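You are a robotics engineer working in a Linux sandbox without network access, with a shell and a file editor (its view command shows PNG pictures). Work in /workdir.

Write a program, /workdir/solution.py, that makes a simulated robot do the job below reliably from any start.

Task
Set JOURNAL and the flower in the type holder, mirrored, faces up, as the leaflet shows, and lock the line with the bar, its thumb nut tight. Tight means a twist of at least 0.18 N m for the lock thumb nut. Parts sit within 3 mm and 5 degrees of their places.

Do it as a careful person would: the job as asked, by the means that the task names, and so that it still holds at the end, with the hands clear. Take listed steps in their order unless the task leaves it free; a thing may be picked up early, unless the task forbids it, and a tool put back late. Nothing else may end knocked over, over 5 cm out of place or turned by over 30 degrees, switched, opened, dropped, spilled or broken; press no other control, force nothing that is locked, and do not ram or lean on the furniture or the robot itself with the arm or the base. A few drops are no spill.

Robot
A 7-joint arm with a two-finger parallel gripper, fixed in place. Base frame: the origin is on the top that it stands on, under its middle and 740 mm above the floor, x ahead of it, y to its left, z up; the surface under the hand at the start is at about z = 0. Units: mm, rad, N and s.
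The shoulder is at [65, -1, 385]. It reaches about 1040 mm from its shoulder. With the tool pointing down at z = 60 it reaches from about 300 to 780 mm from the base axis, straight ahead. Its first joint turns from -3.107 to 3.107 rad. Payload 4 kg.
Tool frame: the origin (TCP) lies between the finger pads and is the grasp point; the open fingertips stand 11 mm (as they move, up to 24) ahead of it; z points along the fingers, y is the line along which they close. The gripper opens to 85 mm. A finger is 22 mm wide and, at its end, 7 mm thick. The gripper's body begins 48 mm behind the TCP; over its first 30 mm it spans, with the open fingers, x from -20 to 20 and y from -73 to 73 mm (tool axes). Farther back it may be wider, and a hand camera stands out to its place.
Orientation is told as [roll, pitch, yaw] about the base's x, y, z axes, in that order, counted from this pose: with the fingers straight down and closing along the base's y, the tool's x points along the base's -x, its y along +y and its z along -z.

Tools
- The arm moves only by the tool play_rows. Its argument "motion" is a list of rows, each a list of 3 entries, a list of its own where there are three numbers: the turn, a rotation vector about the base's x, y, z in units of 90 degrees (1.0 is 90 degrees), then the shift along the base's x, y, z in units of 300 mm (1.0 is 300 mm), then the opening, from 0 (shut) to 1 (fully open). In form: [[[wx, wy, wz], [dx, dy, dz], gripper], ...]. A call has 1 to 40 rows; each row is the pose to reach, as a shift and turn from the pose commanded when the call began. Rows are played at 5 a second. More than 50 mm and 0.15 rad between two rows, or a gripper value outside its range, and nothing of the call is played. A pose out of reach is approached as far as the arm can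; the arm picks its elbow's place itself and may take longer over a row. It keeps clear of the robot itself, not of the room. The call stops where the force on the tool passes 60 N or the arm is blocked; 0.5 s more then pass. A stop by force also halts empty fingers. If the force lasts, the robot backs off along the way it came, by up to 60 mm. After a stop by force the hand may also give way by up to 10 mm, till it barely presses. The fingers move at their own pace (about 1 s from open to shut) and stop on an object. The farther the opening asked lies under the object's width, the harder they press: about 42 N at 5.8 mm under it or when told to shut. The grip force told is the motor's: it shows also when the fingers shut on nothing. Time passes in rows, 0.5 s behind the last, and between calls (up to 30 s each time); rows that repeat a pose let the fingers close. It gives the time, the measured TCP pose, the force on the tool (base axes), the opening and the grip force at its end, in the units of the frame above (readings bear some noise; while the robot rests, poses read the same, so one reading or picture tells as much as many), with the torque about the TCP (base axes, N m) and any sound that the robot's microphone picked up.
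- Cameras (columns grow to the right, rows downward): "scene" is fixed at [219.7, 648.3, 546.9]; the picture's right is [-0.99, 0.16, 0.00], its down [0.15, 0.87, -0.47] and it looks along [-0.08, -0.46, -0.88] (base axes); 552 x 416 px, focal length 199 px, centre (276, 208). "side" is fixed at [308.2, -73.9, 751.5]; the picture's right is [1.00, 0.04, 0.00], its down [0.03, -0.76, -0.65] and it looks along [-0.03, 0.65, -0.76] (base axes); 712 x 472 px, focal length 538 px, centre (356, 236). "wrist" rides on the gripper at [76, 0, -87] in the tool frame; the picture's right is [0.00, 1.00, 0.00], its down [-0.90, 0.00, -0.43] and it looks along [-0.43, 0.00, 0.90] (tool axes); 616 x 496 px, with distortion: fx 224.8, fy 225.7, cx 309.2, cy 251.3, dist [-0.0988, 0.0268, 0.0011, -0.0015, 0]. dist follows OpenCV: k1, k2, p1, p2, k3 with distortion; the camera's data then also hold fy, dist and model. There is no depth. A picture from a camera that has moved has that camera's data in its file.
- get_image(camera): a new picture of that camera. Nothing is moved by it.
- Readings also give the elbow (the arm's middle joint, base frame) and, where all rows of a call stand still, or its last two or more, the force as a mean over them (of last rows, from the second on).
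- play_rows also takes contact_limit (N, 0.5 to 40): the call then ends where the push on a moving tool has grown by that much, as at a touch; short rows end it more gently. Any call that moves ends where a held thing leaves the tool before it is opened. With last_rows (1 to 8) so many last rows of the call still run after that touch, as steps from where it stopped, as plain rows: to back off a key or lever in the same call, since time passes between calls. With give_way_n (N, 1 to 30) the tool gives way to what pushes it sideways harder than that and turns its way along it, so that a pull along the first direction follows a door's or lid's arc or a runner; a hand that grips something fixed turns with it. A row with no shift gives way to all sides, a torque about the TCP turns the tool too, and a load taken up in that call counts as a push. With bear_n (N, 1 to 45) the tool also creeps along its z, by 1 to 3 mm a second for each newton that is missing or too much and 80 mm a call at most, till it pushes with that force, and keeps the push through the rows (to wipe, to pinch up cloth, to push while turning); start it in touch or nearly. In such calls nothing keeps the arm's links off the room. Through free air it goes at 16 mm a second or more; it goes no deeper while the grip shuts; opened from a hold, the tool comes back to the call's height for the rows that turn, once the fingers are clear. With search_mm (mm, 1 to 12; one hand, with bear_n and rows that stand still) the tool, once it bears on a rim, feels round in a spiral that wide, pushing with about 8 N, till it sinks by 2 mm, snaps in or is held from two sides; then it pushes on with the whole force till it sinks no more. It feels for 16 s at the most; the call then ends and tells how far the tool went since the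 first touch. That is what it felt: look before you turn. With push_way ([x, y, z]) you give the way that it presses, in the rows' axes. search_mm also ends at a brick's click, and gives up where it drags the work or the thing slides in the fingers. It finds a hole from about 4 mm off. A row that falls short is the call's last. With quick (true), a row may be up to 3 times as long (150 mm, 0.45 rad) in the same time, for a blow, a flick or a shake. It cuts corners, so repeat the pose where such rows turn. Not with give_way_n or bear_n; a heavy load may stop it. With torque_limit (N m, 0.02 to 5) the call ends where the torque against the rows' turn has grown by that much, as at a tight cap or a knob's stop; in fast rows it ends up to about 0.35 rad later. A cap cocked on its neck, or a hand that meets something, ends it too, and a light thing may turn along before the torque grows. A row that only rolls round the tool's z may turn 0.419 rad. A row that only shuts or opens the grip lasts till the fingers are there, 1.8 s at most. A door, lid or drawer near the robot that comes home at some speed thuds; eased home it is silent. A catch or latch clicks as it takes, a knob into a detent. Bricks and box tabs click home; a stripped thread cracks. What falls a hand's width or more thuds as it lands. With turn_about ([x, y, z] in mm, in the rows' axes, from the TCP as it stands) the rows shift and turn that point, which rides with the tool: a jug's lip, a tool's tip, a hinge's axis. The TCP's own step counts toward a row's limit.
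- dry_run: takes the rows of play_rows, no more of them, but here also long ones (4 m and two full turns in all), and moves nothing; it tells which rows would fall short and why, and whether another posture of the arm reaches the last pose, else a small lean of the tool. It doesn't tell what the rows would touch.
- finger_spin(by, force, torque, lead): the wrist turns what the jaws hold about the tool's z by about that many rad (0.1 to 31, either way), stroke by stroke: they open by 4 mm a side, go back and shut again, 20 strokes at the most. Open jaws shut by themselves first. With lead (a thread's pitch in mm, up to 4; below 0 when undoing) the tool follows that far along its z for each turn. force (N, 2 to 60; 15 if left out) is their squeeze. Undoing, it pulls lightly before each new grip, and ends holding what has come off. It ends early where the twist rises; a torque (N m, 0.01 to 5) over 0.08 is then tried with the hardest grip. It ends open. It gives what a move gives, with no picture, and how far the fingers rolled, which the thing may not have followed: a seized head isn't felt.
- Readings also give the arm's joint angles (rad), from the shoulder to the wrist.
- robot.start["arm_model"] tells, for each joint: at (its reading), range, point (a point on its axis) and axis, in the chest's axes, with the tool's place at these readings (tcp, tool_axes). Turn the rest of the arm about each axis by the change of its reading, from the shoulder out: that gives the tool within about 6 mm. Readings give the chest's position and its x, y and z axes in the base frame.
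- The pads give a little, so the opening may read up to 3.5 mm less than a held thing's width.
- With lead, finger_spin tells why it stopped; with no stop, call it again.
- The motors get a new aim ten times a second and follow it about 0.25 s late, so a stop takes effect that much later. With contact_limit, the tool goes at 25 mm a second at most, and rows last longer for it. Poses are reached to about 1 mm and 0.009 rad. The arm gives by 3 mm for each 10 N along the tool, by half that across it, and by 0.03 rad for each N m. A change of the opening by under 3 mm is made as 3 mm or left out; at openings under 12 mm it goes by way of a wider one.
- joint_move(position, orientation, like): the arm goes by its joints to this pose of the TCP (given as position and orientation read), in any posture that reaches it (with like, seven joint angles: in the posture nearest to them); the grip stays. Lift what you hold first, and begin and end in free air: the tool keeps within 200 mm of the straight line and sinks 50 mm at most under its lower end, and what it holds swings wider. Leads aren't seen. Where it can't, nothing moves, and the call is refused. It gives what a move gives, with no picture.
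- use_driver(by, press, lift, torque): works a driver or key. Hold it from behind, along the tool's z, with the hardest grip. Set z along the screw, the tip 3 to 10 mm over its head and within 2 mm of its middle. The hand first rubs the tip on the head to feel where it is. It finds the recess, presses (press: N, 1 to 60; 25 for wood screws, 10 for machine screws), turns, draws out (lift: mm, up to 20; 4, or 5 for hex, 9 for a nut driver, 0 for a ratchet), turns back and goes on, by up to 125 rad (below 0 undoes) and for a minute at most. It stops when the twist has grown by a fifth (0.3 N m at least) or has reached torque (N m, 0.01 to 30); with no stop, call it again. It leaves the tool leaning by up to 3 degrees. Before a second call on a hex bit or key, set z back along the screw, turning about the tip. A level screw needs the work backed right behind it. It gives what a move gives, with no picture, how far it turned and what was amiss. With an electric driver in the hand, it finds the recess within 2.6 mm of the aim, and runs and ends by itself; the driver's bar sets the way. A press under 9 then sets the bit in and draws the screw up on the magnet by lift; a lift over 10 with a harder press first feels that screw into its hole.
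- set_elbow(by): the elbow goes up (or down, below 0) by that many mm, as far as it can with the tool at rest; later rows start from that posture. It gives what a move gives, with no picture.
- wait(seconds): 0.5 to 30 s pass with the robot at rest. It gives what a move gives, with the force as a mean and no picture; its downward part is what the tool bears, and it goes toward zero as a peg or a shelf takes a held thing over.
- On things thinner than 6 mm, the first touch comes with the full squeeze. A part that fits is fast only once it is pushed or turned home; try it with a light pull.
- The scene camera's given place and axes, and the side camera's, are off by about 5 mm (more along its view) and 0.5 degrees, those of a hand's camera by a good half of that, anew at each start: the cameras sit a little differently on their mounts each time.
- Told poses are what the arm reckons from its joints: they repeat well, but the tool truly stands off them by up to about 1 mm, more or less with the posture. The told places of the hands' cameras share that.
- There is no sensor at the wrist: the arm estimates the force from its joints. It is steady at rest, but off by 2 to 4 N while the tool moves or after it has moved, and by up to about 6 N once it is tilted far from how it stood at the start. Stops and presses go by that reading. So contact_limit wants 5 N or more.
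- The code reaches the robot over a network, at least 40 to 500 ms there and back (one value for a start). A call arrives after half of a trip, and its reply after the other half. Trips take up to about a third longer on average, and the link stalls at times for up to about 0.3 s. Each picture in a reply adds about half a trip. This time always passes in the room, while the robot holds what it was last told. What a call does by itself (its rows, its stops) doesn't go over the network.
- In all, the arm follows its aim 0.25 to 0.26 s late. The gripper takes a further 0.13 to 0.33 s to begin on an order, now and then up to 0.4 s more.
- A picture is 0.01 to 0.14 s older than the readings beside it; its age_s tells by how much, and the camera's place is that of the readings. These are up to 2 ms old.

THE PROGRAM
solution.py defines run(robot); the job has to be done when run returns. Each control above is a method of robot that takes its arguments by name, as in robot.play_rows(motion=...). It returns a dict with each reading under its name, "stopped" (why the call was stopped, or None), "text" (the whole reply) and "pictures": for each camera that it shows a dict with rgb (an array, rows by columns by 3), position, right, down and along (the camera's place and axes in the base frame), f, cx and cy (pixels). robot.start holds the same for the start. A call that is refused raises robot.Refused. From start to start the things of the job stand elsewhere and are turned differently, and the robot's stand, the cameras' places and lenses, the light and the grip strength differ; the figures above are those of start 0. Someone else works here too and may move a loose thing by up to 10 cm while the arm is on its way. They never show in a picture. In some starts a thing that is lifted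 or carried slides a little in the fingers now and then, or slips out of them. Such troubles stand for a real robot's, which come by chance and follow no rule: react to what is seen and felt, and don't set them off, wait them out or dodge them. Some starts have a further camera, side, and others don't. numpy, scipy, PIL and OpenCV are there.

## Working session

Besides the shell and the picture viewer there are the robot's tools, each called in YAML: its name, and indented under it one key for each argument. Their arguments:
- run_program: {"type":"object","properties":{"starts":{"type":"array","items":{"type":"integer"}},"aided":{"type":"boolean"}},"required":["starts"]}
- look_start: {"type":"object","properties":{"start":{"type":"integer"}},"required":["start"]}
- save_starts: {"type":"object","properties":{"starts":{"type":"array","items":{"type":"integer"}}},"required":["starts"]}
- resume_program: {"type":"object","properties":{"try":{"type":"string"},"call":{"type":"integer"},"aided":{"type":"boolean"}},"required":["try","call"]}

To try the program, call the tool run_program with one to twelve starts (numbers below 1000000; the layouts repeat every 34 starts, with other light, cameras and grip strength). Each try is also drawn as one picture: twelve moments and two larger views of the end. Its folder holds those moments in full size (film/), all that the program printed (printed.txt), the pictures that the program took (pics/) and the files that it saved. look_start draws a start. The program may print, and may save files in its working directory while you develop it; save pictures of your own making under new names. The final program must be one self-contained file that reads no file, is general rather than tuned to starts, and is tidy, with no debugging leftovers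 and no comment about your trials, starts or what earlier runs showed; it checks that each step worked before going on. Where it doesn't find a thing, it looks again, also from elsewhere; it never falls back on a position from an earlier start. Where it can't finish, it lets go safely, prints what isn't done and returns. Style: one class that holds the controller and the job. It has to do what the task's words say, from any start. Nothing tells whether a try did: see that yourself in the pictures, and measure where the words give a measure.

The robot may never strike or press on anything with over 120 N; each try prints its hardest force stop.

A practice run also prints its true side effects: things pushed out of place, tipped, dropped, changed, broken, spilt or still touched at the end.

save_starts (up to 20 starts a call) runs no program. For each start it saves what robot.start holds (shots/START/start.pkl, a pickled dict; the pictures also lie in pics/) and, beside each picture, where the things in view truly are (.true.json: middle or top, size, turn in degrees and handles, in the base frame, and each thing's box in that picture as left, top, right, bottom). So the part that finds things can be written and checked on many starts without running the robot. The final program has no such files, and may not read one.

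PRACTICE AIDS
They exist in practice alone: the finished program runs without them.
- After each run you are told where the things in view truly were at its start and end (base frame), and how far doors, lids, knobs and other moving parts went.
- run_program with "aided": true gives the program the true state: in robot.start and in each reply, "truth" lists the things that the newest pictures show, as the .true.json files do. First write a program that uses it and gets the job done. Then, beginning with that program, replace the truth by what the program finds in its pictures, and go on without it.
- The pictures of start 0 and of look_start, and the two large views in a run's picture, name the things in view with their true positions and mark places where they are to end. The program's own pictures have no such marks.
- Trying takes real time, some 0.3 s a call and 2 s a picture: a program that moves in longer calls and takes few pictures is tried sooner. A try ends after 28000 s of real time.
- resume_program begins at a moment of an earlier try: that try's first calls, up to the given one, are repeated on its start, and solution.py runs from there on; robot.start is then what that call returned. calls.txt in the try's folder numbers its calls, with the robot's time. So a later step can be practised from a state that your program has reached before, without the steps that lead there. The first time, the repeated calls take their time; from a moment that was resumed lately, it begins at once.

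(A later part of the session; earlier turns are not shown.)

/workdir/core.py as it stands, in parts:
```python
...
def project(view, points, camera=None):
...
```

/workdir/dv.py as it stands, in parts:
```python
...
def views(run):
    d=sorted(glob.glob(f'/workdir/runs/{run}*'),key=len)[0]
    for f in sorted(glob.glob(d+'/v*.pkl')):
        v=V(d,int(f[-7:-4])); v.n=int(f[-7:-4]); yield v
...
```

```bash
cd /workdir && sed -n 800,1200p core.py
```

```text
    def lookouts(self, name, lost):
        """Points round which a part may lie, the likeliest first, and the side to look from."""
        if lost is not None:
            yield lost, 0
        if name in TYPES:
            self.look_for_case()
            if self.case is not None:
                yield from ((self.case, 0), (self.case, -1.2))
        inward = upright(SHOULDER, bearing(self.holder[:3, 3])) @ shift(300)
        points = [self.holder, inward, self.holder @ shift(-150, -130), self.holder @ shift(130, -130), lost]
        points += [(self.holder if lost is None else lost) @ shift(x, y) for x, y, _ in ring(190, 0, count=6)]
        for turn in (0, 1.2, -1.2):
            yield from ((point, turn) for point in points + [self.case] if point is not None)
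            self.dismissed.clear()

    def search(self, name):
        """Looks for a part until it is seen standing, or something is seen that has fallen over."""
        kind, lost, self.lost = "type" if name in TYPES else name, self.lost, None
        names = [name] * (kind != "type") + [key for key in FALLEN if key[0] == kind]
        for count, (place, turn) in enumerate(self.lookouts(name, lost)):
            near = shift(*place[:2, 3])
            view = self.view_from([self.over(near[:3, 3], 180, bearing(near[:3, 3]) + turn, 35)])
            if view is None:
                continue
            self.map_table(view)
            if kind == "type":
                self.note_types(view, near, 150)
            for spot in self.suspects(view, names[:2], near):
                wanted = name not in self.places or kind == "type" and any(n not in self.places for n in TYPES)
                if wanted and all(np.linalg.norm((spot - other)[:2, 3]) > 20 for other in self.dismissed):
                    if not self.inspect(names, spot):
                        self.dismissed.append(spot)
                    if self.fallen():
                        return
            if name in self.places and (count > 0 or lost is None or all(n in self.places for n in self.homes)):
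                return
        raise Failure(f"the {name} was not found")

    def fallen(self):
        return next((name for name in self.places if name in FALLEN), None)

    def sight(self, name):
        """Measures a part that should lie just below the hand; tells whether it does."""
        view, near = self.look(between_fingers=True), self.places[name]
        shape = (FACES if name in TYPES and self.in_channel(near) else SHAPES)[name]
        found = match(view, shape, near, 14, 0.7, [0] if name == "nut" else degrees(-24, 24, 8))[0]
        ways = [found.pose @ upright((0, 0, 0), turn) for turn in ((0, np.pi) if name == "bar" else (0,))]
        found = max((refine([view], shape, way, (3, 3, 0, 0, 0, 0.3 * (name != "nut"))) for way in ways), key=lambda f: f.score)
        if name in TYPES:
            found.score = max(found.score, refine([view], FACES[name], found.pose, (1, 1, 0, 0, 0, 0.1)).score - 0.1)
        if found.score < 0.72:
            return False
        self.note(name, found.pose)
        return True

    def check_line(self):
        """Looks over the types that are set; those that seem out of place will be looked at closely."""
        self.line_checked = True
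        if "bar" in self.done or not self.done & set(LINE):
            return
        self.travel(self.over(apply(self.holder, (35, 0, FLOOR)), 110, self.work_yaw, 45))
        view = self.look()
        for name in self.done & set(LINE):
            found = refine([view], FACES[name], self.places[name], (3, 3, 0, 0, 0, 0.2))
            self.note(name, found.pose)
            if found.score < 0.65 or not self.seated(name, 1.7):
                self.done.discard(name)

    # ------------------------------------------------------------ planning

    def obstacles(self, but):
        """Boxes (frame of the foot, size) round all that is known to stand on the table."""
        boxes = [ROBOT_BASE] + [(self.holder @ shift(x, y), size) for x, y, size in HOLDER_BOXES]
        boxes += [(self.case @ shift(x, y), size) for x, y, size in CASE_BOXES if self.case is not None]
        return boxes + [(place, SHAPES[name].size) for name, place in self.places.items() if name != but]

    @staticmethod
    def cells(points):
        return np.round((np.clip(points[:, :2], -MAP_REACH, MAP_REACH) + MAP_REACH) / MAP_STEP).astype(np.int32)

    def height_map(self, boxes, margin):
        heights = np.zeros(self.bare.shape, np.float32)
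        for top, corners in sorted(((frame[2, 3] + size[2], apply(frame, block(*size, margin))) for frame, size in boxes), key=lambda b: b[0]):
            cv2.fillConvexPoly(heights, cv2.convexHull(self.cells(corners)), float(top))
        return heights

    def unknown_heights(self):
        """A map of how high the things may be that are neither bare table nor known: they are taken to rise steeply."""
        unknown = binary_opening(self.seen & ~self.bare & (self.height_map(self.obstacles(None), 20) == 0), np.ones((5, 5)))
        return np.minimum(2 * MAP_STEP * (distance_transform_edt(unknown) - distance_transform_edt(~unknown) + 2), 280)

    def headroom(self, but, highest):
        """A function that tells by how much a pose has to be raised to keep some points of the tool clear of other things."""
        heights = np.maximum(self.height_map(self.obstacles(but), CLEARANCE), np.minimum(self.unknown_heights(), highest))

        def needed(tool, load):
            points = apply(tool, load)
            column, row = self.cells(points).T
            return (heights[row, column] - points[:, 2]).max() + CLEARANCE

        return needed

    def crowding(self, name):
        """A function that rates how near the hand, at a pose and some openings, comes to things other than the named part."""
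        boxes, heights = [(inv(frame), np.multiply(size, (0.5, 0.5, 1))) for frame, size in self.obstacles(name)], self.unknown_heights()

        def rate(tool, *openings):
            points = apply(tool, np.vstack([hand_points(opening) for opening in openings]))
            gaps = np.array([np.linalg.norm(np.maximum(abs(apply(frame, points)) - half, 0), axis=1).min() for frame, half in boxes])
            column, row = self.cells(points).T
            return (0.04 * np.maximum(6 - gaps, 0) ** 2 + 5 * (gaps < 0.3)).sum() + 0.04 * max(0, (heights[row, column] - points[:, 2]).max())

        return rate

    def rank(self, name, place, options, crowding):
        """The cost and the grasp for each option that is within reach with the part at that place, the easiest first."""
        ranked = []
        for grasp in options:
            tool = place @ grasp.tool
            at_seat = 0 if name == "nut" or name in FALLEN else strain(self.seat(name) @ grasp.tool)
            grasp.fits = grasp.fits and at_seat < 2
            cost = grasp.cost + strain(tool) + strain(tool @ HOVER) + (at_seat if grasp.fits else 1.5)
            if cost < 10:
                cost += sum(np.linalg.norm(turn_of(tool @ inv(other))) < 0.2 and distance(tool, other) < 20 for other in self.failed)
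                ranked.append((cost + crowding(tool, grasp.span, grasp.opening), grasp))
        return sorted(ranked, key=lambda option: option[0])

    def plan(self, name):
        """The easiest grasp that the arm can reach."""
        place = self.places[name]
        options = [grasp for _, grasp in self.rank(name, place, grasps(name), self.crowding(name))]
        if not options:
            raise Failure("a part lies out of reach")
        return next((g for g in options[:40] if self.reachable(place @ g.tool @ HOVER, place @ g.tool)), options[0])

    def free_spot(self, tipped=None):
        """A pose on bare table near the held part, in which it is tipped over, or from which it can be taken in a fitting way."""
        name, now, crowding = self.part, self.tool @ self.held, self.crowding(self.part)
        room = MAP_STEP * distance_transform_edt(self.bare & (self.height_map(self.obstacles(name), 10) == 0))
        y, x = np.indices(room.shape) * MAP_STEP - MAP_REACH
        cost = np.hypot(x - now[0, 3], y - now[1, 3]) + 8 * np.maximum(90 - room, 0) + 10 * np.maximum(abs(np.hypot(x - SHOULDER[0], y) - 450) - 80, 0)
        fitting, options = [g for g in grasps(name) if g.fits and g.cost == 0], []
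        for turn in degrees(0, 345, 15):
            spot = upright((x.flat[cost.argmin()], y.flat[cost.argmin()], 0), turn)
            if tipped is not None:
                options.append((0, spot @ tipped, []))
            else:
                options += [(later, spot, [spot @ way.tool]) for later, way in self.rank(name, spot, fitting, crowding)[:1]]
        options.sort(key=lambda option: option[0] + strain(self.put(option[1])) + crowding(self.put(option[1]), self.span + 10))
        if not options:
            raise Blocked
        return next((spot for _, spot, later in options if self.reachable(self.put(spot), *later)), options[0][1])

    # ------------------------------------------------------------ handling

    def pick(self, name, grasp):
        """Takes the part below the hand; tells whether it is held."""
        tool = self.places[name] @ grasp.tool
        if not self.feel(tool @ shift(z=-40), 20) and (not self.feel(tool, 5) or distance(self.tool, tool) < 3):
            self.set_grip(0)
            width = self.reading["opening"]
            as_seen = -3.5 < width - grasp.span < (4 if name in FALLEN else 1.5) and not grasp.rough
            if name == "O" and self.toppled and width < 16.5 and grasp.span == 17:
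                self.places[name], grasp.fits = self.places[name] @ upright((0, 0, 0), np.pi / 2), False
            if as_seen or (grasp.rough or name in FALLEN) and 8 < width < 28:
                grasp.fits &= as_seen
                self.held, self.span, self.part = inv(self.tool) @ self.places[name], width, name
                return True
            self.set_grip(grasp.opening)
        self.move(self.tool @ shift(z=-70))
        return False

    def put(self, place):
        """The pose of the tool that brings the held part to a place."""
        return place @ inv(self.held)

    def carry(self, place, above=None):
        """Takes the held part over a place, just clear of what stands on the way, then to that height above it."""
        needed, foot = self.headroom(self.part, 70), (self.tool @ self.held)[2, 3]
        load = np.vstack([hand_points(self.span), apply(self.held, block(*SHAPES[self.part].size))])
        height = max(needed(tool, load) + (tool @ self.held)[2, 3] for tool in [self.tool] + self.path([self.put(place)], 8))
        height = max(height, foot, self.places[self.part][2, 3] + CLEARANCE)
        goals = [raised(self.tool, height - foot), raised(self.put(place), height - place[2, 3])]
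        if not self.go(*goals, *[raised(self.put(place), above)] if above else (), step=25):
            raise Blocked

    def gauge(self, level=None):
        """Measures how the part sits in the fingers; level is the height of its foot, where a touch has told that."""
        view, shape, mark = self.look(between_fingers=True), IN_HAND[self.part], BAR_HOLE if self.part == "bar" else np.eye(4)
        near = view.tool @ self.held @ mark
        near[2, 3] = near[2, 3] if level is None else level
        found = refine([view], shape, match(view, shape, near, 8, 0.5, [0])[0].pose, (3, 1, 0, 0, 0, 0), 0.4)
        if found.score > 0.6:
            self.held[[0, 2], 3] = (inv(view.tool) @ found.pose @ inv(mark))[[0, 2], 3]

    def lower(self, place, beyond=3):
        """Lowers the held part at a place until it touches; gives how far above the place it stopped."""
        self.feel(raised(self.put(place), -beyond))
        height = (self.measured() @ self.held)[2, 3] - place[2, 3]
        self.move(raised(self.put(place), height + 0.2))
        return height

    def let_go(self):
        place, self.held = self.tool @ self.held, None
        self.places[self.part] = upright((*place[:2, 3], self.level(place)), yaw_of(place))
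        self.set_grip(self.span + 10)
        self.move(self.tool @ shift(z=-25), raised(self.tool @ shift(z=-25), 50))

    def put_down(self, place):
        self.carry(place, 14)
        self.lower(place, 12)
        self.let_go()

    def drop_off(self):
        """Sets the held part down on whatever lies below it."""
        now = self.tool @ self.held
        self.lower(raised(now, -now[2, 3]))
        self.let_go()
        self.lose(self.part)

    def set_type(self):
        """Stands the held type in the channel, coming from the side, and slides it up to the line as far as the fingers allow."""
        seat, off = self.seat(self.part), inv(self.holder) @ self.places[self.part]
        if not self.in_channel(self.places[self.part]) or abs(yaw_of(off)) > 0.2 or off[0, 3] < STUD or off[2, 3] > FLOOR + 3:
            self.carry(seat @ shift(-20, 60 * np.sign(off[1, 3] - 55)))
            self.carry(seat @ shift(-20))
            for side in (0, 1.5, -1.5):
                self.move(raised(self.put(seat @ shift(-20, side)), 17))
                if self.lower(seat @ shift(-20, side)) < 7:
                    break
            else:
                return False
        self.gauge(seat[2, 3])
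        out = overhang(self.part, inv(self.held))
        self.feel(raised(self.put(seat @ shift(-(out + 0.7) * (out > 0.2 and self.part != LINE[0]))), 0.4), 3)
        self.let_go()
        return True

    def onto_stud(self, place, depth, enough):
        """Lowers the held part from the place where its hole meets the tip of the stud; gives how far it sank."""
        self.carry(place, 8)
        self.gauge()
        for attempt in range(3):
            self.move(raised(self.put(place), 5))
            sunk = -self.lower(place, depth)
            if sunk < enough and attempt > 0:
                self.play([self.tool] * 3, bear_n=8, search_mm=4)
                self.tool = self.measured()
                sunk = place[2, 3] - (self.tool @ self.held)[2, 3]
            if sunk > enough:
                break
            self.gauge(place[2, 3])
        return sunk

    def set_bar(self):
        if self.onto_stud(raised(self.seat("bar"), STUD_TOP - FLOOR), 23, 14) < 14:
            return False
        self.let_go()
        self.done.add("bar")
        return True

    def set_nut(self):
        """Screws the held nut down. Its thread takes the stud a few mm in; if it slides on further, it is upside down."""
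        self.held = self.held @ upright((0, 0, 0), yaw_of(self.tool) - yaw_of(self.tool @ self.held))
        sunk = self.onto_stud(upright(apply(self.holder, (STUD, 0, STUD_TOP)), self.work_yaw), 12, 2)
        if sunk > 8:
            self.part, self.places[NUT_OVERTURNED] = NUT_OVERTURNED, self.places.pop("nut")
        if not 2 < sunk <= 8:
            return False
        self.held, self.places["nut"] = None, self.seat("nut")
        for _ in range(3):
            why = self.spin(12.6, 10)
            if "shut on nothing" in why:
                self.move(raised(self.tool, 75))
                self.lose("nut")
                return True
            if "rose to the torque" in why and self.nut_is_down():
                self.done.add("nut")
                return True
            self.move(self.round_nut())
            self.spin(-8, 1)
        raise Failure("the thumb nut does not go down tight")

    def round_nut(self):
        return hand(apply(self.holder, (STUD, 0, FLOOR + 38)), self.work_yaw)

    def spin(self, by, times):
        """Turns the nut between the fingers until something stops it; tells what that was."""
        for _ in range(times):
            self.reading = self.robot.finger_spin(by=by, force=15, torque=0.3, lead=1.25 * np.sign(by))
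            self.tool, why = self.measured(), self.reading["stopped"] or ""
            self.move(self.round_nut(), grip=0.5)
            if why:
                break
        return why

    def nut_is_down(self):
        """Feels with the shut fingers for the top of the nut."""
        self.move(raised(self.round_nut(), 18))
        self.set_grip(0)
        self.feel(raised(self.round_nut(), 3))
        top = self.measured()[2, 3] - tip_reach(0) - self.seat("nut")[2, 3]
        self.move(raised(self.round_nut(), 18))
        self.set_grip(42)
        return top < SHAPES["nut"].size[2] + 2.5

    # ------------------------------------------------------------ the job

    def handle(self, name, grasp):
        """Takes the held part where it belongs, or puts it down so that it can be taken in a better way."""
        self.tries[name] += 1
        if name in FALLEN:
            place = self.free_spot(grasp.tipped if grasp.fits else None)
            self.put_down(place)
            self.toppled = True
            self.lose(name)
            if name == NUT_OVERTURNED and grasp.fits:
                self.note(NUT_ON_RIM, upright((*apply(place, (0, 0, 6))[:2], 0), np.arctan2(-place[1, 2], -place[0, 2])))
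        elif not grasp.fits:
            self.put_down(self.free_spot())
        elif name in SPARES:
            self.put_down(self.homes[name])
        elif not {"bar": self.set_bar, "nut": self.set_nut}.get(name, self.set_type)():
            self.line_checked = False
            self.put_down(self.free_spot())

    def step(self, name):
        """Looks at a part from close up and, unless it is in its seat, handles it once."""
        expected, grasp = self.places[name], self.plan(name)
        if not self.travel(expected @ grasp.tool @ HOVER, grip=grasp.opening / 85):
            self.miss(name, expected @ grasp.tool)
        elif name not in FALLEN and not self.sight(name):
            self.lose(name)
            if name in TYPES and any(distance(expected, other) < 15 for other in self.doubted[-2:]):
                self.places[ASKEW] = expected
            self.doubted.append(expected)
        elif name in TYPES and self.seated(name):
            self.done.add(name)
            self.line_checked &= name != LINE[-1]
        elif distance(expected, self.places[name]) < 6 and abs(yaw_of(inv(expected) @ self.places[name])) < 0.2:
            if not self.pick(name, grasp):
                return self.miss(name, expected @ grasp.tool)
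            self.failed.clear()
            try:
                try:
                    self.handle(name, grasp)
                except Blocked:
                    self.drop_off()
            except Slip:
                self.places[self.part], self.held, self.line_checked = self.tool @ self.held, None, False
                self.lose(self.part)

    def miss(self, name, tool):
        """Keeps a failed grasp in mind; what is missed again and again is looked for anew."""
        self.failed.append(tool)
        if name in FALLEN and len(self.failed) % 5 == 0:
            self.dismissed.append(self.places[name])
        if name in FALLEN or len(self.failed) % 3 == 0:
            self.lose(name)

    def todo(self):
        return [name for name in list(SEATS) + [n for n in SPARES if n in self.homes] if name not in self.done]

    def work(self):
        self.locate_holder()
        for _ in range(150):
            self.unwind()
            if not self.line_checked:
                self.check_line()
            if not self.todo():
                break
            name = self.fallen() or self.todo()[0]
            if name in self.places and (self.lost is None or name in FALLEN):
                self.step(name)
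            else:
                self.search(name)

    def run(self):
        try:
            self.work()
        except (Failure, self.robot.Refused) as failure:
            print(f"Stopped: {failure}.")
            with suppress(Slip):
                if self.held is not None:
                    self.drop_off()
        if self.todo():
            print(f"Not in place: {', '.join(self.todo())}.")
        self.held = None
        self.go(self.over((*self.tool[:2, 3], 220), 0, yaw_of(self.tool), 0))


def run(robot):
    Typesetter(robot).run()
```

```bash
cd /workdir; cat mk.sh; cat debug.py; cat dev.py; cat dev_drops.py; cat dv.py; cat summ.py; cat ed.py; ls runs | tail -30
```

```text
#!/bin/bash
cd /workdir
if [ "$1" = final ]; then cp core.py solution.py; else cat core.py debug.py ${1:-dev.py} > solution.py; fi
python -c "import ast;ast.parse(open('solution.py').read())"


# ======== debug appendix
import pickle, builtins, time, inspect, traceback
np.set_printoptions(precision=2, suppress=True, linewidth=200)
def log(*a):
    with open("log.txt", "a") as f: builtins.print(*a, file=f)
def ps(T): return '(%.1f %.1f %.1f|%.1f t%.1f)' % (*T[:3, 3], np.degrees(yaw_of(T)), np.degrees(np.arccos(min(1, abs(T[2, 2])))))
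TN = {n: 'letter %s type' % n.lower() for n in 'JOURNALDET'}; TN.update(flower='flower type', bar='lock bar', nut='lock thumb nut')
LIMIT = 520
class Spy:
    def __init__(s, r): s.r = r; s.start = r.start; s.Refused = r.Refused; s.n = 0; s.truth = {}; s.pic = 0; s.job = None
    def __getattr__(s, name):
        f = getattr(s.r, name)
        def g(**kw):
            assert s.n < LIMIT, 'limit'
            r = f(**kw); s.n += 1
            who = '<'.join([x.function for x in inspect.stack(0)[1:8] if x.function not in ('move', 'play', 'go', 'fgo', 'work', 'look', 'run', '<module>', 'w', 'dlook', '<genexpr>', 'step', 'handle', 'view_from')][:2])
            for t in r.get('truth') or []: s.truth[t['name']] = t
            if name == 'get_image':
                s.pic += 1; s.raw = r; log(s.n, 'pic', s.pic, who)
            elif name == 'dry_run':
                if 'every row is in reach' not in r['text']: log(s.n, 'dry', r['text'][:200].replace('\n', ' '))
            else:
                ex = [l[:200] for l in r['text'].split('\n') if l.split(':')[0] not in ('time_s','position','orientation','wrist_force','torque','opening','gripper_force','joint angles','elbow','chest position','chest axes',"joints allow a turn about the tool's z of",'stops so far','mean force')]
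                e = ''
                if name == 'play_rows': e = 'e' + str(np.round(np.array(r['position']) - s.job.tool[:3, 3] - 300 * np.array(kw['motion'][-1][1]), 1))
                log(s.n, '%.0fs' % r['time_s'], name if name != 'play_rows' else '', who, r['position'], e, 'F', r['wrist_force'], 'o', r['opening'], r['gripper_force'], 'j %.1f %.1f %.1f j7 %.1f' % (r['joint angles'][2], *r['joint angles'][4:]), ex or '')
            return r
        return g
_look = Typesetter.look
def dlook(self, *a, **k):
    v = _look(self, *a, **k); d = {k: x for k, x in vars(v).items() if k != 'tint'}; d['truth'] = self.robot.raw.get('truth')
    d.update(holder=self.holder, cmd=self.tool, held=None if self.held is None else self.held.copy(), places=dict(self.places), case=self.case, mount=self.mount, mount_error=self.mount_error, table=getattr(self, 'table', None), part=getattr(self, 'part', None), who=[x.function for x in inspect.stack(0)[1:3] if x.function != 'view_from'][0])
    pickle.dump(d, open('v%03d.pkl' % self.robot.pic, 'wb')); return v
Typesetter.look = dlook
_fit = fit_holder
def fit_holder(views, holder):
    r = _fit(views, holder); log('FIT', ps(r[0]), 'mount', r[1][:3, 3], turn_of(r[1]) * 1000, 'agree %.2f' % r[2]); return r
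_refine = refine
LAST = []
def refine(*a, **k):
    r = _refine(*a, **k); LAST.append(round(float(r.score), 2)); return r
def truths(self): return {t['name']: t for t in self.robot.raw.get('truth') or []}
def tpose(t): return upright(np.array(t['centre'][:2] + [t['foot_top_z'][0]]), np.radians(t['yaw']))
def tru(self, name):
    T = truths(self)
    if name in FALLEN and T and name in self.places:
        t = min((T[TN[n]] for n in TN if TN[n] in T), key=lambda t: distance(tpose(t), self.places[name]), default=None)
    else: t = T.get(TN.get(name))
    if not t: return ''
    return 'TRUE ' + (t['name'] if name in FALLEN else '') + ps(inv(self.holder) @ tpose(t)) + ' tilt %s' % t['tilt'] + (' top %s' % t['foot_top_z'][1] if t['tilt'] else '')
def gdev(s):
    t = truths(s).get(TN[s.part])
    return '' if not t else 'dev %s' % (inv(s.holder)[:3, :3] @ (s.measured() @ s.held - tpose(t))[:3, 3])
def wrapm(name, after, before=None):
    f = getattr(Typesetter, name)
    def w(self, *a, **k):
        LAST.clear()
        if before: before(self, *a)
        r = f(self, *a, **k); log('  ', name.upper(), *after(self, r, *a)); return r
    setattr(Typesetter, name, w)
def head(s, n):
    n = (s.todo() or ['-'])[0]
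    if n != getattr(s, 'cur', None): s.cur = n; log('=====', n)
def hp(s, n): return ps(inv(s.holder) @ s.places[n]) if n in s.places else None
wrapm('sight', lambda s, r, n, *a: (n, r, LAST[:], hp(s, n), tru(s, n)))
wrapm('gauge', lambda s, r, *a: (s.part, LAST[:], ps(inv(s.holder) @ s.measured() @ s.held), 'held', s.held[:3, 3], tru(s, s.part), gdev(s)))
wrapm('plan', lambda s, r, n, *a: (n, ps(r.tool), 'fits' if r.fits else 'ROUGH' if r.rough else 'STAGE'), head)
wrapm('search', lambda s, r, n: (n, hp(s, n), 'missing', [n for n in TN if n not in s.places], s.fallen()), head)
wrapm('look_for_case', lambda s, r: (s.case is not None and ps(inv(s.holder) @ s.case), LAST[:]))
wrapm('nut_is_down', lambda s, r: (r,))
wrapm('lower', lambda s, r, *a: ('%.1f' % r,))
wrapm('free_spot', lambda s, r, *a: (ps(inv(s.holder) @ r), ps(s.put(r))))
wrapm('suspects', lambda s, r, *a: [ps(inv(s.holder) @ p) for p in r])
wrapm('inspect', lambda s, r, *a: (r, sorted(LAST)[::-1][:4], s.fallen(), s.fallen() and (hp(s, s.fallen()), tru(s, s.fallen()))))
wrapm('check_line', lambda s, r: (LAST[:], [n for n in LINE if n in s.done]))
_ftf = face_to_front
def face_to_front(views, shape, place, table):
    out = []
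    for way in (place, place @ upright((0, 0, 0), np.pi)):
        end = way @ pose((shape.size[0] / 2, 0, shape.size[2] / 2), (0, np.pi / 2, 0)); view = max(views, key=lambda v: (inv(end) @ v.camera)[2, 3])
        out.append('%.0f: %.2f' % ((inv(end) @ view.camera)[2, 3], np.percentile((flatten(view, view.tint, end, (shape.size[2] / 2 - 2, shape.size[1] / 2 - 2), 0.5)[0] - table) @ (1, 0.5, 0), 35)))
    log('   ENDS', *out); return _ftf(views, shape, place, table)
def run(robot):
    s = Spy(robot); s.job = Typesetter(s)
    try: s.job.run()
    except Exception: log(traceback.format_exc()); print('CRASH', traceback.format_exc()[-300:])
    log('END', s.job.todo(), 'cpu %.0f' % time.process_time())
# test: treat the nut as overturned at first, so that it is turned over twice
_t = Typesetter.todo
Typesetter.todo = lambda self: [n for n in _t(self) if n in ('bar', 'nut')]
_s = Typesetter.step
def st(self, name):
    if name == 'nut' and not hasattr(self, 'once'):
        self.once = True; self.travel(self.places['nut'] @ self.plan('nut').tool @ HOVER, grip=0.5); self.sight('nut')
        self.places[NUT_OVERTURNED] = self.places.pop('nut'); return
    _s(self, name)
Typesetter.step = st

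# ======== fake drops
LIMIT = 1100
_go = Typesetter.go
def fgo(self, *goals, **o):
    if not hasattr(self, 'rng'): self.rng = np.random.default_rng(int(abs(self.robot.start['position'][0]) * 10) + SEED); self.dropped = Counter()
    r = self.rng
    if self.held is not None and self.part in DROPS and self.dropped[self.part] < TIMES:
        poses = self.path(goals, 4)
        ok = [k for k, p in enumerate(poses) if abs((inv(self.holder) @ p @ self.held)[1, 3]) < NEAR]
        if ok and r.random() < CHANCE and (NEAR > 100 or self.in_channel(goals[-1] @ self.held)):
            self.dropped[self.part] += 1
            k = int(r.choice(ok))
            self.move(*poses[k % 6:k + 1:6])
            c = (self.tool @ self.held)[:3, 3] + [0, 0, 10]
            turn = (self.tool @ self.held)[:3, :3] @ (r.normal(size=3) * [TILT, TILT, 0.1])
            self.move(shift(*c) @ pose((0, 0, 4), turn) @ shift(*-c) @ self.tool)
            log('FAKE drop', self.part, ps(inv(self.holder) @ self.tool @ self.held))
            self.move(self.tool, grip=0.45); self.move(self.tool @ shift(z=-15))
            raise Slip
    return _go(self, *goals, **o)
Typesetter.go = fgo
_todo = Typesetter.todo
Typesetter.todo = lambda self: [n for n in _todo(self) if n in SPARES or n in ONLY]
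import pickle,glob,cv2,numpy as np
from core import *
from mont import mont
def V(run,n):
    d=sorted(glob.glob(f'/workdir/runs/{run}*'),key=len)[0] if not run.startswith('/') else run
    v=Record(**pickle.load(open(f'{d}/v{n:03d}.pkl','rb')));  v.last_row=getattr(v,"last_row",272); v.tint=np.log(v.rgb.astype(np.float32)+12)@TINT; return v
def ps(T): return '(%.1f %.1f %.1f | %.1f t%.1f)' % (*T[:3, 3], np.degrees(yaw_of(T)), np.degrees(np.arccos(min(1, abs(T[2, 2])))))
np.set_printoptions(precision=2, suppress=True, linewidth=200)
def big(v,k=2,h=330): return cv2.resize(v.rgb[:h,:,::-1],None,fx=k,fy=k,interpolation=cv2.INTER_CUBIC)
def dots(im,uv,k=2,c=(0,255,0)):
    for u in uv: cv2.circle(im,tuple(np.round(((u+.5)*k-.5)*16).astype(int)),14,c,-1,16,4)
S13=[68,70,71,73,77,78,79,82,84,96,99,101]
def last(s,run='013'):
    n=len(glob.glob(f'/workdir/runs/{run}_start{s}/v*.pkl')); return n
def T13(s): return pickle.load(open(f'/workdir/runs/013_start{s}/truth.pkl','rb'))
def tp(t): 
    return upright(np.array(t['centre'])*[1,1,0]+[0,0,t['centre'][2]-t['size'][2]/2],np.radians(t['yaw']))
NAMES=dict(zip('JOURNAL*DET',['letter %s type'%c for c in 'journal']+['flower type']+['letter %s type'%c for c in 'det']))
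TN = {n: 'letter %s type' % n.lower() for n in 'JOURNALDET'}; TN.update(flower='flower type', bar='lock bar', nut='lock thumb nut')
def views(run):
    d=sorted(glob.glob(f'/workdir/runs/{run}*'),key=len)[0]
    for f in sorted(glob.glob(d+'/v*.pkl')):
        v=V(d,int(f[-7:-4])); v.n=int(f[-7:-4]); yield v
def truep(v,name):
    t={t['name']:t for t in v.truth or []}.get(TN[name])
    return None if t is None else upright(np.array(t['centre'][:2]+[t['foot_top_z'][0]]),np.radians(t['yaw']))
import sys,glob,re
for d in sorted(glob.glob(f'/workdir/runs/{sys.argv[1]}*'),key=lambda d:int(d.split('start')[1].split('_')[0])):
    try: L=open(d+'/log.txt').read()
    except Exception: continue
    out=[]
    for blk in L.split('===== ')[1:]:
        n=blk.split('\n')[0]; s=n[:3]+':'
        for l in blk.split('\n'):
            if 'set_grip<pick' in l: s+='p' if float(re.search(r' o ([-\d.]+)',l)[1])>5 and 'o 3' not in l else 'x'
            if 'SEARCH' in l: s+='S'
            if 'INSPECT' in l: s+='i'
            if 'FREE_SPOT' in l: s+='g'
            if 'left the tool' in l or 'FAKE' in l: s+='!'
            if 'SIGHT' in l and 'False' in l: s+='?'
            if 'blocked' in l and ' dry ' not in l: s+='B'
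            if 'out of reach' in l and ' dry ' not in l: s+='R'
            if 'feel<pick' in l and 'stopped' in l: s+='c'
            if 'finger_spin' in l: s+='T' if 'rose to' in l else 't'
            m=re.search(r'GAUGE.* dev \[ *([-\d.]+) +([-\d.]+) +([-\d.]+)',l)
            if m and max(abs(float(m[1])),abs(float(m[3])))>1.6: s+='(%s,%s)'%(m[1],m[3])
            m=re.search(r'LOWER ([-\d.]+)',l)
            if m and (abs(float(m[1]))>1.8 or n=='nut'): s+='[%s]'%m[1]
        k=len(re.findall(' dry ',blk)); out.append(s+('d%d'%k if k else ''))
    print(d.split('/')[-1],' '.join(out),'|',L.strip().split('\n')[-1][:60], 'CRASH' if 'Traceback' in L else '')
import sys
class Ed:
    def __init__(s,f='core.py'): s.f=f; s.s=open(f).read()
    def rep(s,a,b,n=1):
        assert s.s.count(a)>=1,('missing',a[:80])
        assert n==0 or s.s.count(a)==n,('count',s.s.count(a),a[:80])
        s.s=s.s.replace(a,b)
    def cut(s,a,b,new):
        i=s.s.index(a); j=s.s.index(b,i+1); s.s=s.s[:i]+new+s.s[j:]
    def save(s): open(s.f,'w').write(s.s)
016_start6
017_start3
017_start4
017_start6
018_start0
018_start16
018_start28
018_start31
018_start7
018_start8
019_start16
019_start31
020_start111
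020_start112
020_start113
020_start114
020_start115
020_start117
020_start119
020_start120
020_start121
020_start122
020_start123
020_start124
021_start125
021_start126
021_start127
021_start129
022_start127
022_start8
```

```bash
cd /workdir; ls runs/022_start8; grep -n "" runs/022_start8/log.txt | sed -n '/===== nut/,$p' | cut -c1-210 | head -120
```

```text
calls.txt
film
film.png
log.txt
pics
printed.txt
solution.py
v001.pkl
v002.pkl
v003.pkl
v004.pkl
v005.pkl
v006.pkl
v007.pkl
v008.pkl
v009.pkl
v010.pkl
v011.pkl
v012.pkl
v013.pkl
v014.pkl
v015.pkl
v016.pkl
v017.pkl
v018.pkl
v019.pkl
v020.pkl
v021.pkl
v022.pkl
v023.pkl
v024.pkl
v025.pkl
v026.pkl
v027.pkl
v028.pkl
v029.pkl
v030.pkl
v031.pkl
v032.pkl
v033.pkl
v034.pkl
v035.pkl
v036.pkl
v037.pkl
v038.pkl
v039.pkl
v040.pkl
v041.pkl
v042.pkl
v043.pkl
v044.pkl
v045.pkl
v046.pkl
v047.pkl
v048.pkl
v049.pkl
v050.pkl
v051.pkl
v052.pkl
v053.pkl
v054.pkl
v055.pkl
v056.pkl
v057.pkl
v058.pkl
v059.pkl
v060.pkl
v061.pkl
40:===== nut
41:34 dry would fall short: row 24, 25, 26, 27, 28, 29, 30, 31, 32, 33, 34 (row 24: joint 6, 7 at its end (1 is at the shoulder); short by 2.0 mm and 1.274 rad; another posture of the arm reaches the last pose)
42:   PLAN nut (0.0 0.0 26.6|75.0 t0.0) fits
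43:36 57s  travel<st [340.6, 11.5, 101.1] e[ 0.1 -0.2 -0.5] F [-1.0, -1.0, 0.8] o 42.4 0.1 j -0.0 0.2 0.1 j7 1.1 
44:37 pic 12 sight<st
45:   SIGHT nut True [0.9] (-48.4 -170.0 0.0|-0.1 t0.0) TRUE (-48.6 -170.8 0.0|-93.1 t0.0) tilt 0
46:   PLAN ('overturned nut', (24.5, 24.5, 12)) (8.1 -14.0 23.8|120.0 t60.2) fits
47:39 61s  travel<st [393.5, -43.7, 39.4] e[ 0.4  0.6 -0. ] F [-1.3, -3.3, -0.3] o 39.6 0.0 j -0.8 0.3 1.4 j7 2.3 
48:40 63s  feel<pick [371.7, -7.5, 44.0] e[-0.  -0.2  0.3] F [-1.0, -3.3, -1.0] o 39.6 0.1 j -0.8 0.3 1.3 j7 2.3 
49:41 66s  feel<pick [354.7, 22.7, 23.8] e[ 0.3 -0.1  0. ] F [-0.8, -2.7, -0.3] o 39.6 0.1 j -0.8 0.3 1.1 j7 2.3 
50:42 67s  set_grip<pick [354.7, 22.7, 23.8] e[ 0.3 -0.1  0. ] F [-0.8, -2.7, -0.3] o 24.8 33.9 j -0.8 0.3 1.1 j7 2.3 
51:   FREE_SPOT (62.6 -172.0 12.3|-90.1 t90.0) (481.0 35.0 28.5|-0.0 t29.8)
52:44 72s  carry<put_down [480.5, 34.9, 42.5] e[-0.5 -0.1  0. ] F [-1.7, -1.8, -0.4] o 24.8 33.6 j 0.5 -0.5 1.3 j7 0.3 
53:45 75s  feel<lower [481.2, 34.4, 28.2] e[ 0.2 -0.6 11.7] F [-1.2, -1.7, 0.3] o 24.8 34.0 j 0.5 -0.5 1.3 j7 0.3 ["stopped in row 8: the force on the tool changed by as much as was asked; the commanded pose no
54:46 76s  lower<put_down [481.3, 35.8, 28.2] e[ 0.3  0.8 -0.2] F [-0.1, -0.2, -0.1] o 24.8 33.9 j 0.5 -0.5 1.3 j7 0.3 
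55:   LOWER -0.2
56:47 77s  set_grip<let_go [481.3, 35.8, 28.1] e[ 0.3  0.8 -0.3] F [-0.1, -0.3, -0.3] o 34.8 0.1 j 0.5 -0.5 1.3 j7 0.3 
57:48 78s  let_go<put_down [492.9, 35.5, 100.5] e[-0.6  0.5  0.4] F [0.7, -2.3, -2.0] o 34.8 0.1 j 0.6 -0.5 1.4 j7 0.3 
58:   PLAN ('nut', (12, 24.5, 24.5)) (0.0 0.0 31.1|180.0 t0.0) STAGE
59:50 80s  travel<st [438.4, 35.1, 106.1] e[ 0.1  0.1 -0. ] F [0.2, -0.8, -0.7] o 40.8 0.1 j 0.8 -1.0 0.6 j7 0.9 
60:51 83s  feel<pick [463.4, 35.4, 70.6] e[ 0.1  0.4 -0.5] F [-0.8, -0.6, 0.5] o 40.8 0.0 j 0.7 -1.1 0.6 j7 0.9 
61:52 85s  feel<pick [463.5, 35.5, 31.0] e[ 0.2  0.5 -0.1] F [-0.9, -2.3, -0.1] o 40.8 0.2 j 0.6 -1.2 0.5 j7 1.0 
62:53 87s  set_grip<pick [463.5, 35.5, 31.0] e[ 0.2  0.5 -0.1] F [-0.7, -2.4, 0.0] o 24.0 33.7 j 0.6 -1.2 0.5 j7 1.0 
63:   FREE_SPOT (70.4 -172.0 0.0|59.9 t0.0) (465.0 35.0 31.1|-120.0 t0.0)
64:55 91s  carry<put_down [465.3, 35.8, 44.4] e[ 0.3  0.8 -0.7] F [0.0, -2.2, -0.6] o 24.0 33.2 j 0.9 -1.3 0.8 j7 -1.0 
65:56 93s  feel<lower [464.7, 34.4, 30.7] e[-0.3 -0.6 11.6] F [-0.9, 0.1, 0.7] o 24.0 34.1 j 0.9 -1.4 0.8 j7 -1.0 ["stopped in row 7: the force on the tool changed by as much as was asked; the commanded pose no
66:57 94s  lower<put_down [464.9, 35.7, 30.7] e[-0.1  0.7 -0.2] F [-0.3, -0.1, 0.2] o 24.0 34.0 j 0.9 -1.4 0.8 j7 -1.0 
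67:   LOWER -0.4
68:58 96s  set_grip<let_go [464.9, 35.7, 30.7] e[-0.1  0.7 -0.2] F [-0.3, 0.1, 0.1] o 34.0 0.0 j 0.9 -1.4 0.8 j7 -1.0 
69:59 97s  let_go<put_down [465.0, 35.6, 106.5] e[0.  0.6 0.6] F [0.6, -1.9, -0.5] o 34.0 0.0 j 1.0 -1.2 0.9 j7 -1.1 
70:61 101s  travel<search [430.8, 33.0, 180.3] e[0.7 1.  0.3] F [-0.2, -1.7, -1.8] o 34.0 0.0 j 0.7 -0.6 0.7 j7 0.6 
71:62 pic 13 search
72:   SUSPECTS (70.4 -172.0 0.0|-0.1 t0.0) (70.4 -172.0 0.0|-0.1 t0.0)
73:64 103s  travel<inspect [389.5, 29.0, 105.1] e[0.2 0.5 0.1] F [-1.1, -0.8, 0.8] o 34.0 0.1 j 0.4 -0.8 0.4 j7 0.8 
74:65 pic 14 inspect<search
75:67 105s  travel<inspect [480.9, 183.8, 95.1] e[-0.1  1.   0.1] F [-0.9, -0.6, -0.6] o 34.0 0.0 j 0.8 -0.9 0.8 j7 -0.1 
76:68 pic 15 inspect<search
77:70 108s  travel<inspect [345.7, -50.6, 95.1] e[-0.3  0.4  0.1] F [-0.6, -0.9, -0.7] o 34.0 0.2 j 0.5 -1.3 0.4 j7 0.9 
78:71 pic 16 inspect<search
79:   INSPECT False [0.62, 0.6] None None
80:73 111s  travel<search [364.3, 188.6, 180.8] e[-0.2  0.2  0.8] F [0.0, -0.5, 0.3] o 34.0 0.0 j 0.7 -0.6 0.6 j7 0.6 
81:74 pic 17 search
82:   SUSPECTS (68.6 -180.1 0.0|-0.1 t0.0)
83:76 113s  travel<search [285.5, 139.5, 180.1] e[0.2 0.  0.1] F [0.3, 0.4, 0.0] o 34.0 0.0 j 0.7 -0.6 0.5 j7 0.6 
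84:77 pic 18 search
85:   SUSPECTS (64.7 -170.0 0.0|-0.1 t0.0) (72.0 -176.6 0.0|-0.1 t0.0) (-338.2 188.7 0.0|-0.1 t0.0) (-299.2 193.2 0.0|-0.1 t0.0)
86:79 116s  travel<inspect [55.7, 318.9, 104.8] e[-0.7  0.  -0.2] F [-0.7, -0.9, -0.4] o 34.0 0.0 j 0.2 -0.6 0.3 j7 0.6 
87:80 pic 19 inspect<search
88:   INSPECT False [0.48, 0.44] None None
89:82 117s  travel<inspect [88.8, 323.4, 104.7] e[ 0.8 -0.3 -0.3] F [-0.9, -2.2, 0.7] o 34.0 0.1 j 0.3 -0.6 0.3 j7 0.6 
90:83 pic 20 inspect<search
91:   INSPECT False [0.5, 0.46] None None
92:85 120s  travel<search [246.2, 76.7, 183.4] e[ 0.3 -0.4  0. ] F [0.1, -1.4, -0.8] o 34.0 0.2 j 0.8 -0.5 0.7 j7 0.6 
93:86 pic 21 search
94:   SUSPECTS (-327.8 183.7 0.0|-0.1 t0.0)
95:88 123s  travel<search [490.1, 71.5, 179.6] e[ 0.1  0.1 -0.4] F [-0.2, -2.2, 0.3] o 34.0 0.1 j 0.8 -0.7 0.8 j7 0.6 
96:89 pic 22 search
97:   SUSPECTS (73.5 -172.2 0.0|-0.1 t0.0) (68.4 -174.9 0.0|-0.1 t0.0)
98:91 125s  travel<search [429.9, 32.3, 180.0] e[-0.2  0.3  0. ] F [0.8, -0.6, 0.8] o 34.0 0.1 j 0.8 -0.7 0.7 j7 0.7 
99:92 pic 23 search
100:   SUSPECTS (71.7 -172.8 0.0|-0.1 t0.0) (70.4 -172.0 0.0|-0.1 t0.0)
101:94 128s  travel<search [527.3, 187.3, 179.4] e[-0.2  0.7 -0.6] F [0.4, -0.2, -0.2] o 34.0 0.1 j 0.7 -0.6 1.0 j7 0.5 
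102:95 pic 24 search
103:   SUSPECTS
104:97 130s  travel<search [340.0, 180.5, 179.9] e[-0.6 -0.1 -0.1] F [0.3, -1.0, -0.9] o 34.0 0.0 j 0.7 -0.6 0.6 j7 0.6 
105:98 pic 25 search
106:   SUSPECTS (65.8 -168.8 0.0|-0.1 t0.0)
107:100 132s  travel<search [267.2, 33.8, 183.7] e[-0.2  0.   0.5] F [0.3, -1.0, 1.1] o 34.0 0.0 j 0.9 -0.5 0.6 j7 0.7 
108:101 pic 26 search
109:   SUSPECTS (-22.2 -6.7 40.0|-0.1 t0.0)
110:103 134s  travel<inspect [308.4, 159.0, 144.4] e[ 0.3 -0.1 -0.6] F [1.0, -1.6, -1.3] o 34.0 0.1 j 0.6 -0.7 0.4 j7 0.8 
111:104 pic 27 inspect<search
112:   INSPECT False [0.44, 0.41, 0.4, 0.39] None None
113:106 137s  travel<search [338.1, -115.5, 180.5] e[0.4 0.5 0.5] F [0.4, -1.0, -1.1] o 34.0 0.0 j 0.9 -0.8 0.6 j7 0.8 
114:107 pic 28 search
115:   SUSPECTS
116:109 140s  travel<search [526.5, -120.7, 180.0] e[0.4 0.1 0. ] F [-0.3, -1.7, 0.7] o 34.0 0.0 j 0.9 -0.7 1.0 j7 0.6 
117:110 pic 29 search
118:   SUSPECTS
119:112 142s  travel<search [620.1, 33.2, 179.6] e[ 0.   0.3 -0.4] F [-0.9, -1.9, -1.4] o 34.0 0.1 j 0.8 -0.7 1.1 j7 0.5 
120:113 pic 30 search
121:   SUSPECTS
122:115 146s  travel<search [400.5, 172.9, 179.9] e[-0.1  0.4 -0.1] F [-1.1, -2.3, 0.2] o 34.0 0.0 j 0.4 -0.3 0.6 j7 1.6 
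123:116 pic 31 search
124:   SUSPECTS
125:118 148s  travel<search [320.9, 122.9, 180.1] e[-0.6 -0.6  0.1] F [-0.7, -2.0, -0.7] o 34.0 0.0 j 0.3 -0.3 0.5 j7 1.6 
126:119 pic 32 search
127:   SUSPECTS
128:121 150s  travel<search [244.2, 96.3, 182.3] e[ 0.1  0.  -0. ] F [-1.0, -1.0, -0.8] o 34.0 0.0 j 0.7 -0.1 0.5 j7 1.0 
129:122 pic 33 search
130:   SUSPECTS (76.4 -177.0 0.0|-0.1 t0.0)
131:124 154s  travel<inspect [395.2, 24.2, 104.9] e[-0.  -0.3 -0.1] F [-0.3, 0.1, -0.1] o 34.0 0.0 j 0.5 -0.9 0.4 j7 0.9 
132:125 pic 34 inspect<search
133:127 156s  travel<inspect [481.0, 182.6, 94.3] e[-0.5  0.4 -0.7] F [0.2, -1.5, -0.1] o 34.0 0.0 j 0.8 -1.0 0.8 j7 -0.1 
134:128 pic 35 inspect<search
135:130 159s  travel<inspect [346.3, -51.3, 95.3] e[-0.2  0.3  0.3] F [0.7, -1.1, -0.6] o 34.0 0.0 j 0.6 -1.3 0.4 j7 1.0 
136:131 pic 36 inspect<search
137:   INSPECT False [0.62, 0.61] None None
138:133 163s  travel<search [517.8, 42.9, 180.2] e[0.4 0.  0.2] F [-0.2, -3.1, -0.6] o 34.0 0.1 j 0.5 -0.4 0.8 j7 1.6 
139:134 pic 37 search
140:   SUSPECTS (68.4 -176.4 0.0|-0.1 t0.0)
141:136 165s  travel<search [455.1, 1.5, 180.6] e[-0.1  0.1  0.6] F [-0.5, -0.8, -0.1] o 34.0 0.1 j 0.5 -0.4 0.7 j7 1.7 
142:137 pic 38 search
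143:   SUSPECTS (70.4 -172.0 0.0|-0.1 t0.0) (70.4 -173.5 0.0|-0.1 t0.0)
144:139 167s  travel<search [560.2, 165.0, 179.6] e[-0.1  0.5 -0.4] F [0.6, -1.2, -0.3] o 34.0 0.0 j 0.4 -0.3 0.9 j7 1.5 
145:140 pic 39 search
146:   SUSPECTS
147:142 170s  travel<search [376.4, 164.5, 179.8] e[-0.6 -0.8 -0.2] F [0.4, -0.6, -1.2] o 34.0 0.1 j 0.4 -0.3 0.6 j7 1.6 
148:143 pic 40 search
149:   SUSPECTS
150:145 172s  travel<search [277.4, 45.5, 183.1] e[0.2 0.1 0. ] F [1.8, -0.2, 0.1] o 34.0 0.0 j 0.7 -0.1 0.5 j7 1.2 
151:146 pic 41 search
152:   SUSPECTS (75.4 -175.0 0.0|-0.1 t0.0)
153:148 174s  travel<search [345.9, -155.2, 180.0] e[ 0.2 -0.4  0. ] F [-0.6, -2.0, 0.0] o 34.0 0.1 j 0.5 -0.5 0.6 j7 1.8 
154:149 pic 42 search
155:   SUSPECTS
156:151 177s  travel<search [540.0, -158.1, 179.7] e[ 0.5 -0.2 -0.3] F [0.4, -1.2, 0.2] o 34.0 0.1 j 0.5 -0.5 0.9 j7 1.6 
157:152 pic 43 search
158:   SUSPECTS (75.5 -177.3 0.0|-0.1 t0.0) (69.4 -168.6 0.0|-0.1 t0.0)
159:154 179s  travel<search [644.4, 1.9, 180.3] e[0.1 0.2 0.3] F [-0.5, -1.4, -0.2] o 34.0 0.0 j 0.5 -0.4 1.1 j7 1.5 
```

```bash
cd /workdir && cat mont.py | head -20; python - <<'E'
from dv import *
ims=[]
for run in ('022_start8','022_start127'):
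    for v in views(run):
        if v.who=='inspect':
            p=[t for t in v.truth if t['name']=='lock thumb nut']
            if not p: continue
            c=np.array(p[0]['centre'],float)
            if np.linalg.norm(c-v.camera[:3,3])>300: continue
            u=project(v,c[None])[0].astype(int)
            if not(40<u[0]<570 and 40<u[1]<300): continue
            print(run,v.n,p[0]['centre'],p[0]['yaw'],p[0]['tilt'])
            ims.append(cv2.resize(v.rgb[u[1]-40:u[1]+40,u[0]-40:u[0]+40,::-1],None,fx=4,fy=4,interpolation=cv2.INTER_CUBIC))
ims=ims[:3]+ims[-3:]
cv2.imwrite('v/a.png',np.vstack([np.hstack(ims[:3]),np.hstack(ims[3:])]))
E
```

```text
import pickle,cv2,numpy as np,sys
def mont(ims,cols):
    h=max(i.shape[0] for i in ims); w=max(i.shape[1] for i in ims)
    rows=(len(ims)+cols-1)//cols
    M=np.zeros((rows*h,cols*w,3),np.uint8)
    for k,i in enumerate(ims):
        M[k//cols*h:k//cols*h+i.shape[0],k%cols*w:k%cols*w+i.shape[1]]=i
    return M
if __name__=='__main__':
  for cam in ['side','scene','wrist']:
    for g in range(4):
        ims=[]
        for s in range(g*9,min(34,g*9+9)):
            d=pickle.load(open(f'shots/{s}/start.pkl','rb'))
            im=d['pictures'][cam]['rgb'][...,::-1].copy()
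            cv2.putText(im,str(s),(5,25),0,0.9,(0,255,255),2)
            ims.append(im)
        cv2.imwrite(f'v/m_{cam}{g}.jpg',mont(ims,3),[1,92])
022_start8 14 [466.0, 35.0, 12.0] -30.0 90
022_start8 15 [466.0, 35.0, 12.0] -30.0 90
022_start8 16 [466.0, 35.0, 12.0] -30.0 90
022_start8 27 [466.0, 35.0, 12.0] -30.0 90
022_start8 34 [466.0, 35.0, 12.0] -30.0 90
022_start8 35 [466.0, 35.0, 12.0] -30.0 90
022_start8 36 [466.0, 35.0, 12.0] -30.0 90
022_start8 48 [466.0, 35.0, 12.0] -30.0 90
022_start8 49 [466.0, 35.0, 12.0] -30.0 90
022_start8 50 [466.0, 35.0, 12.0] -30.0 90
022_start8 52 [466.0, 35.0, 12.0] -30.0 90
022_start8 53 [466.0, 35.0, 12.0] -30.0 90
022_start8 54 [466.0, 35.0, 12.0] -30.0 90
022_start127 9 [241.0, 343.0, 6.0] -164.0 0
022_start127 16 [241.0, 343.0, 6.0] -164.0 0
022_start127 17 [241.0, 343.0, 6.0] -164.0 0
022_start127 18 [241.0, 343.0, 6.0] -164.0 0
022_start127 21 [296.0, 310.0, 12.0] 165.0 90
022_start127 22 [296.0, 310.0, 12.0] 165.0 90
022_start127 26 [296.0, 310.0, 12.0] 165.0 90
022_start127 27 [296.0, 310.0, 12.0] 165.0 90
022_start127 33 [296.0, 310.0, 12.0] 165.0 90
022_start127 38 [296.0, 310.0, 12.0] 165.0 90
022_start127 45 [296.0, 310.0, 12.0] 165.0 90
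022_start127 46 [296.0, 310.0, 12.0] 165.0 90
022_start127 47 [296.0, 310.0, 12.0] 165.0 90
022_start127 49 [296.0, 310.0, 12.0] 165.0 90
022_start127 54 [296.0, 310.0, 12.0] 165.0 90
022_start127 55 [296.0, 310.0, 12.0] 165.0 90
022_start127 62 [296.0, 310.0, 12.0] 165.0 90
022_start127 65 [296.0, 310.0, 12.0] 165.0 90
022_start127 66 [296.0, 310.0, 12.0] 165.0 90
022_start127 67 [296.0, 310.0, 12.0] 165.0 90
022_start127 74 [296.0, 310.0, 12.0] 165.0 90
```

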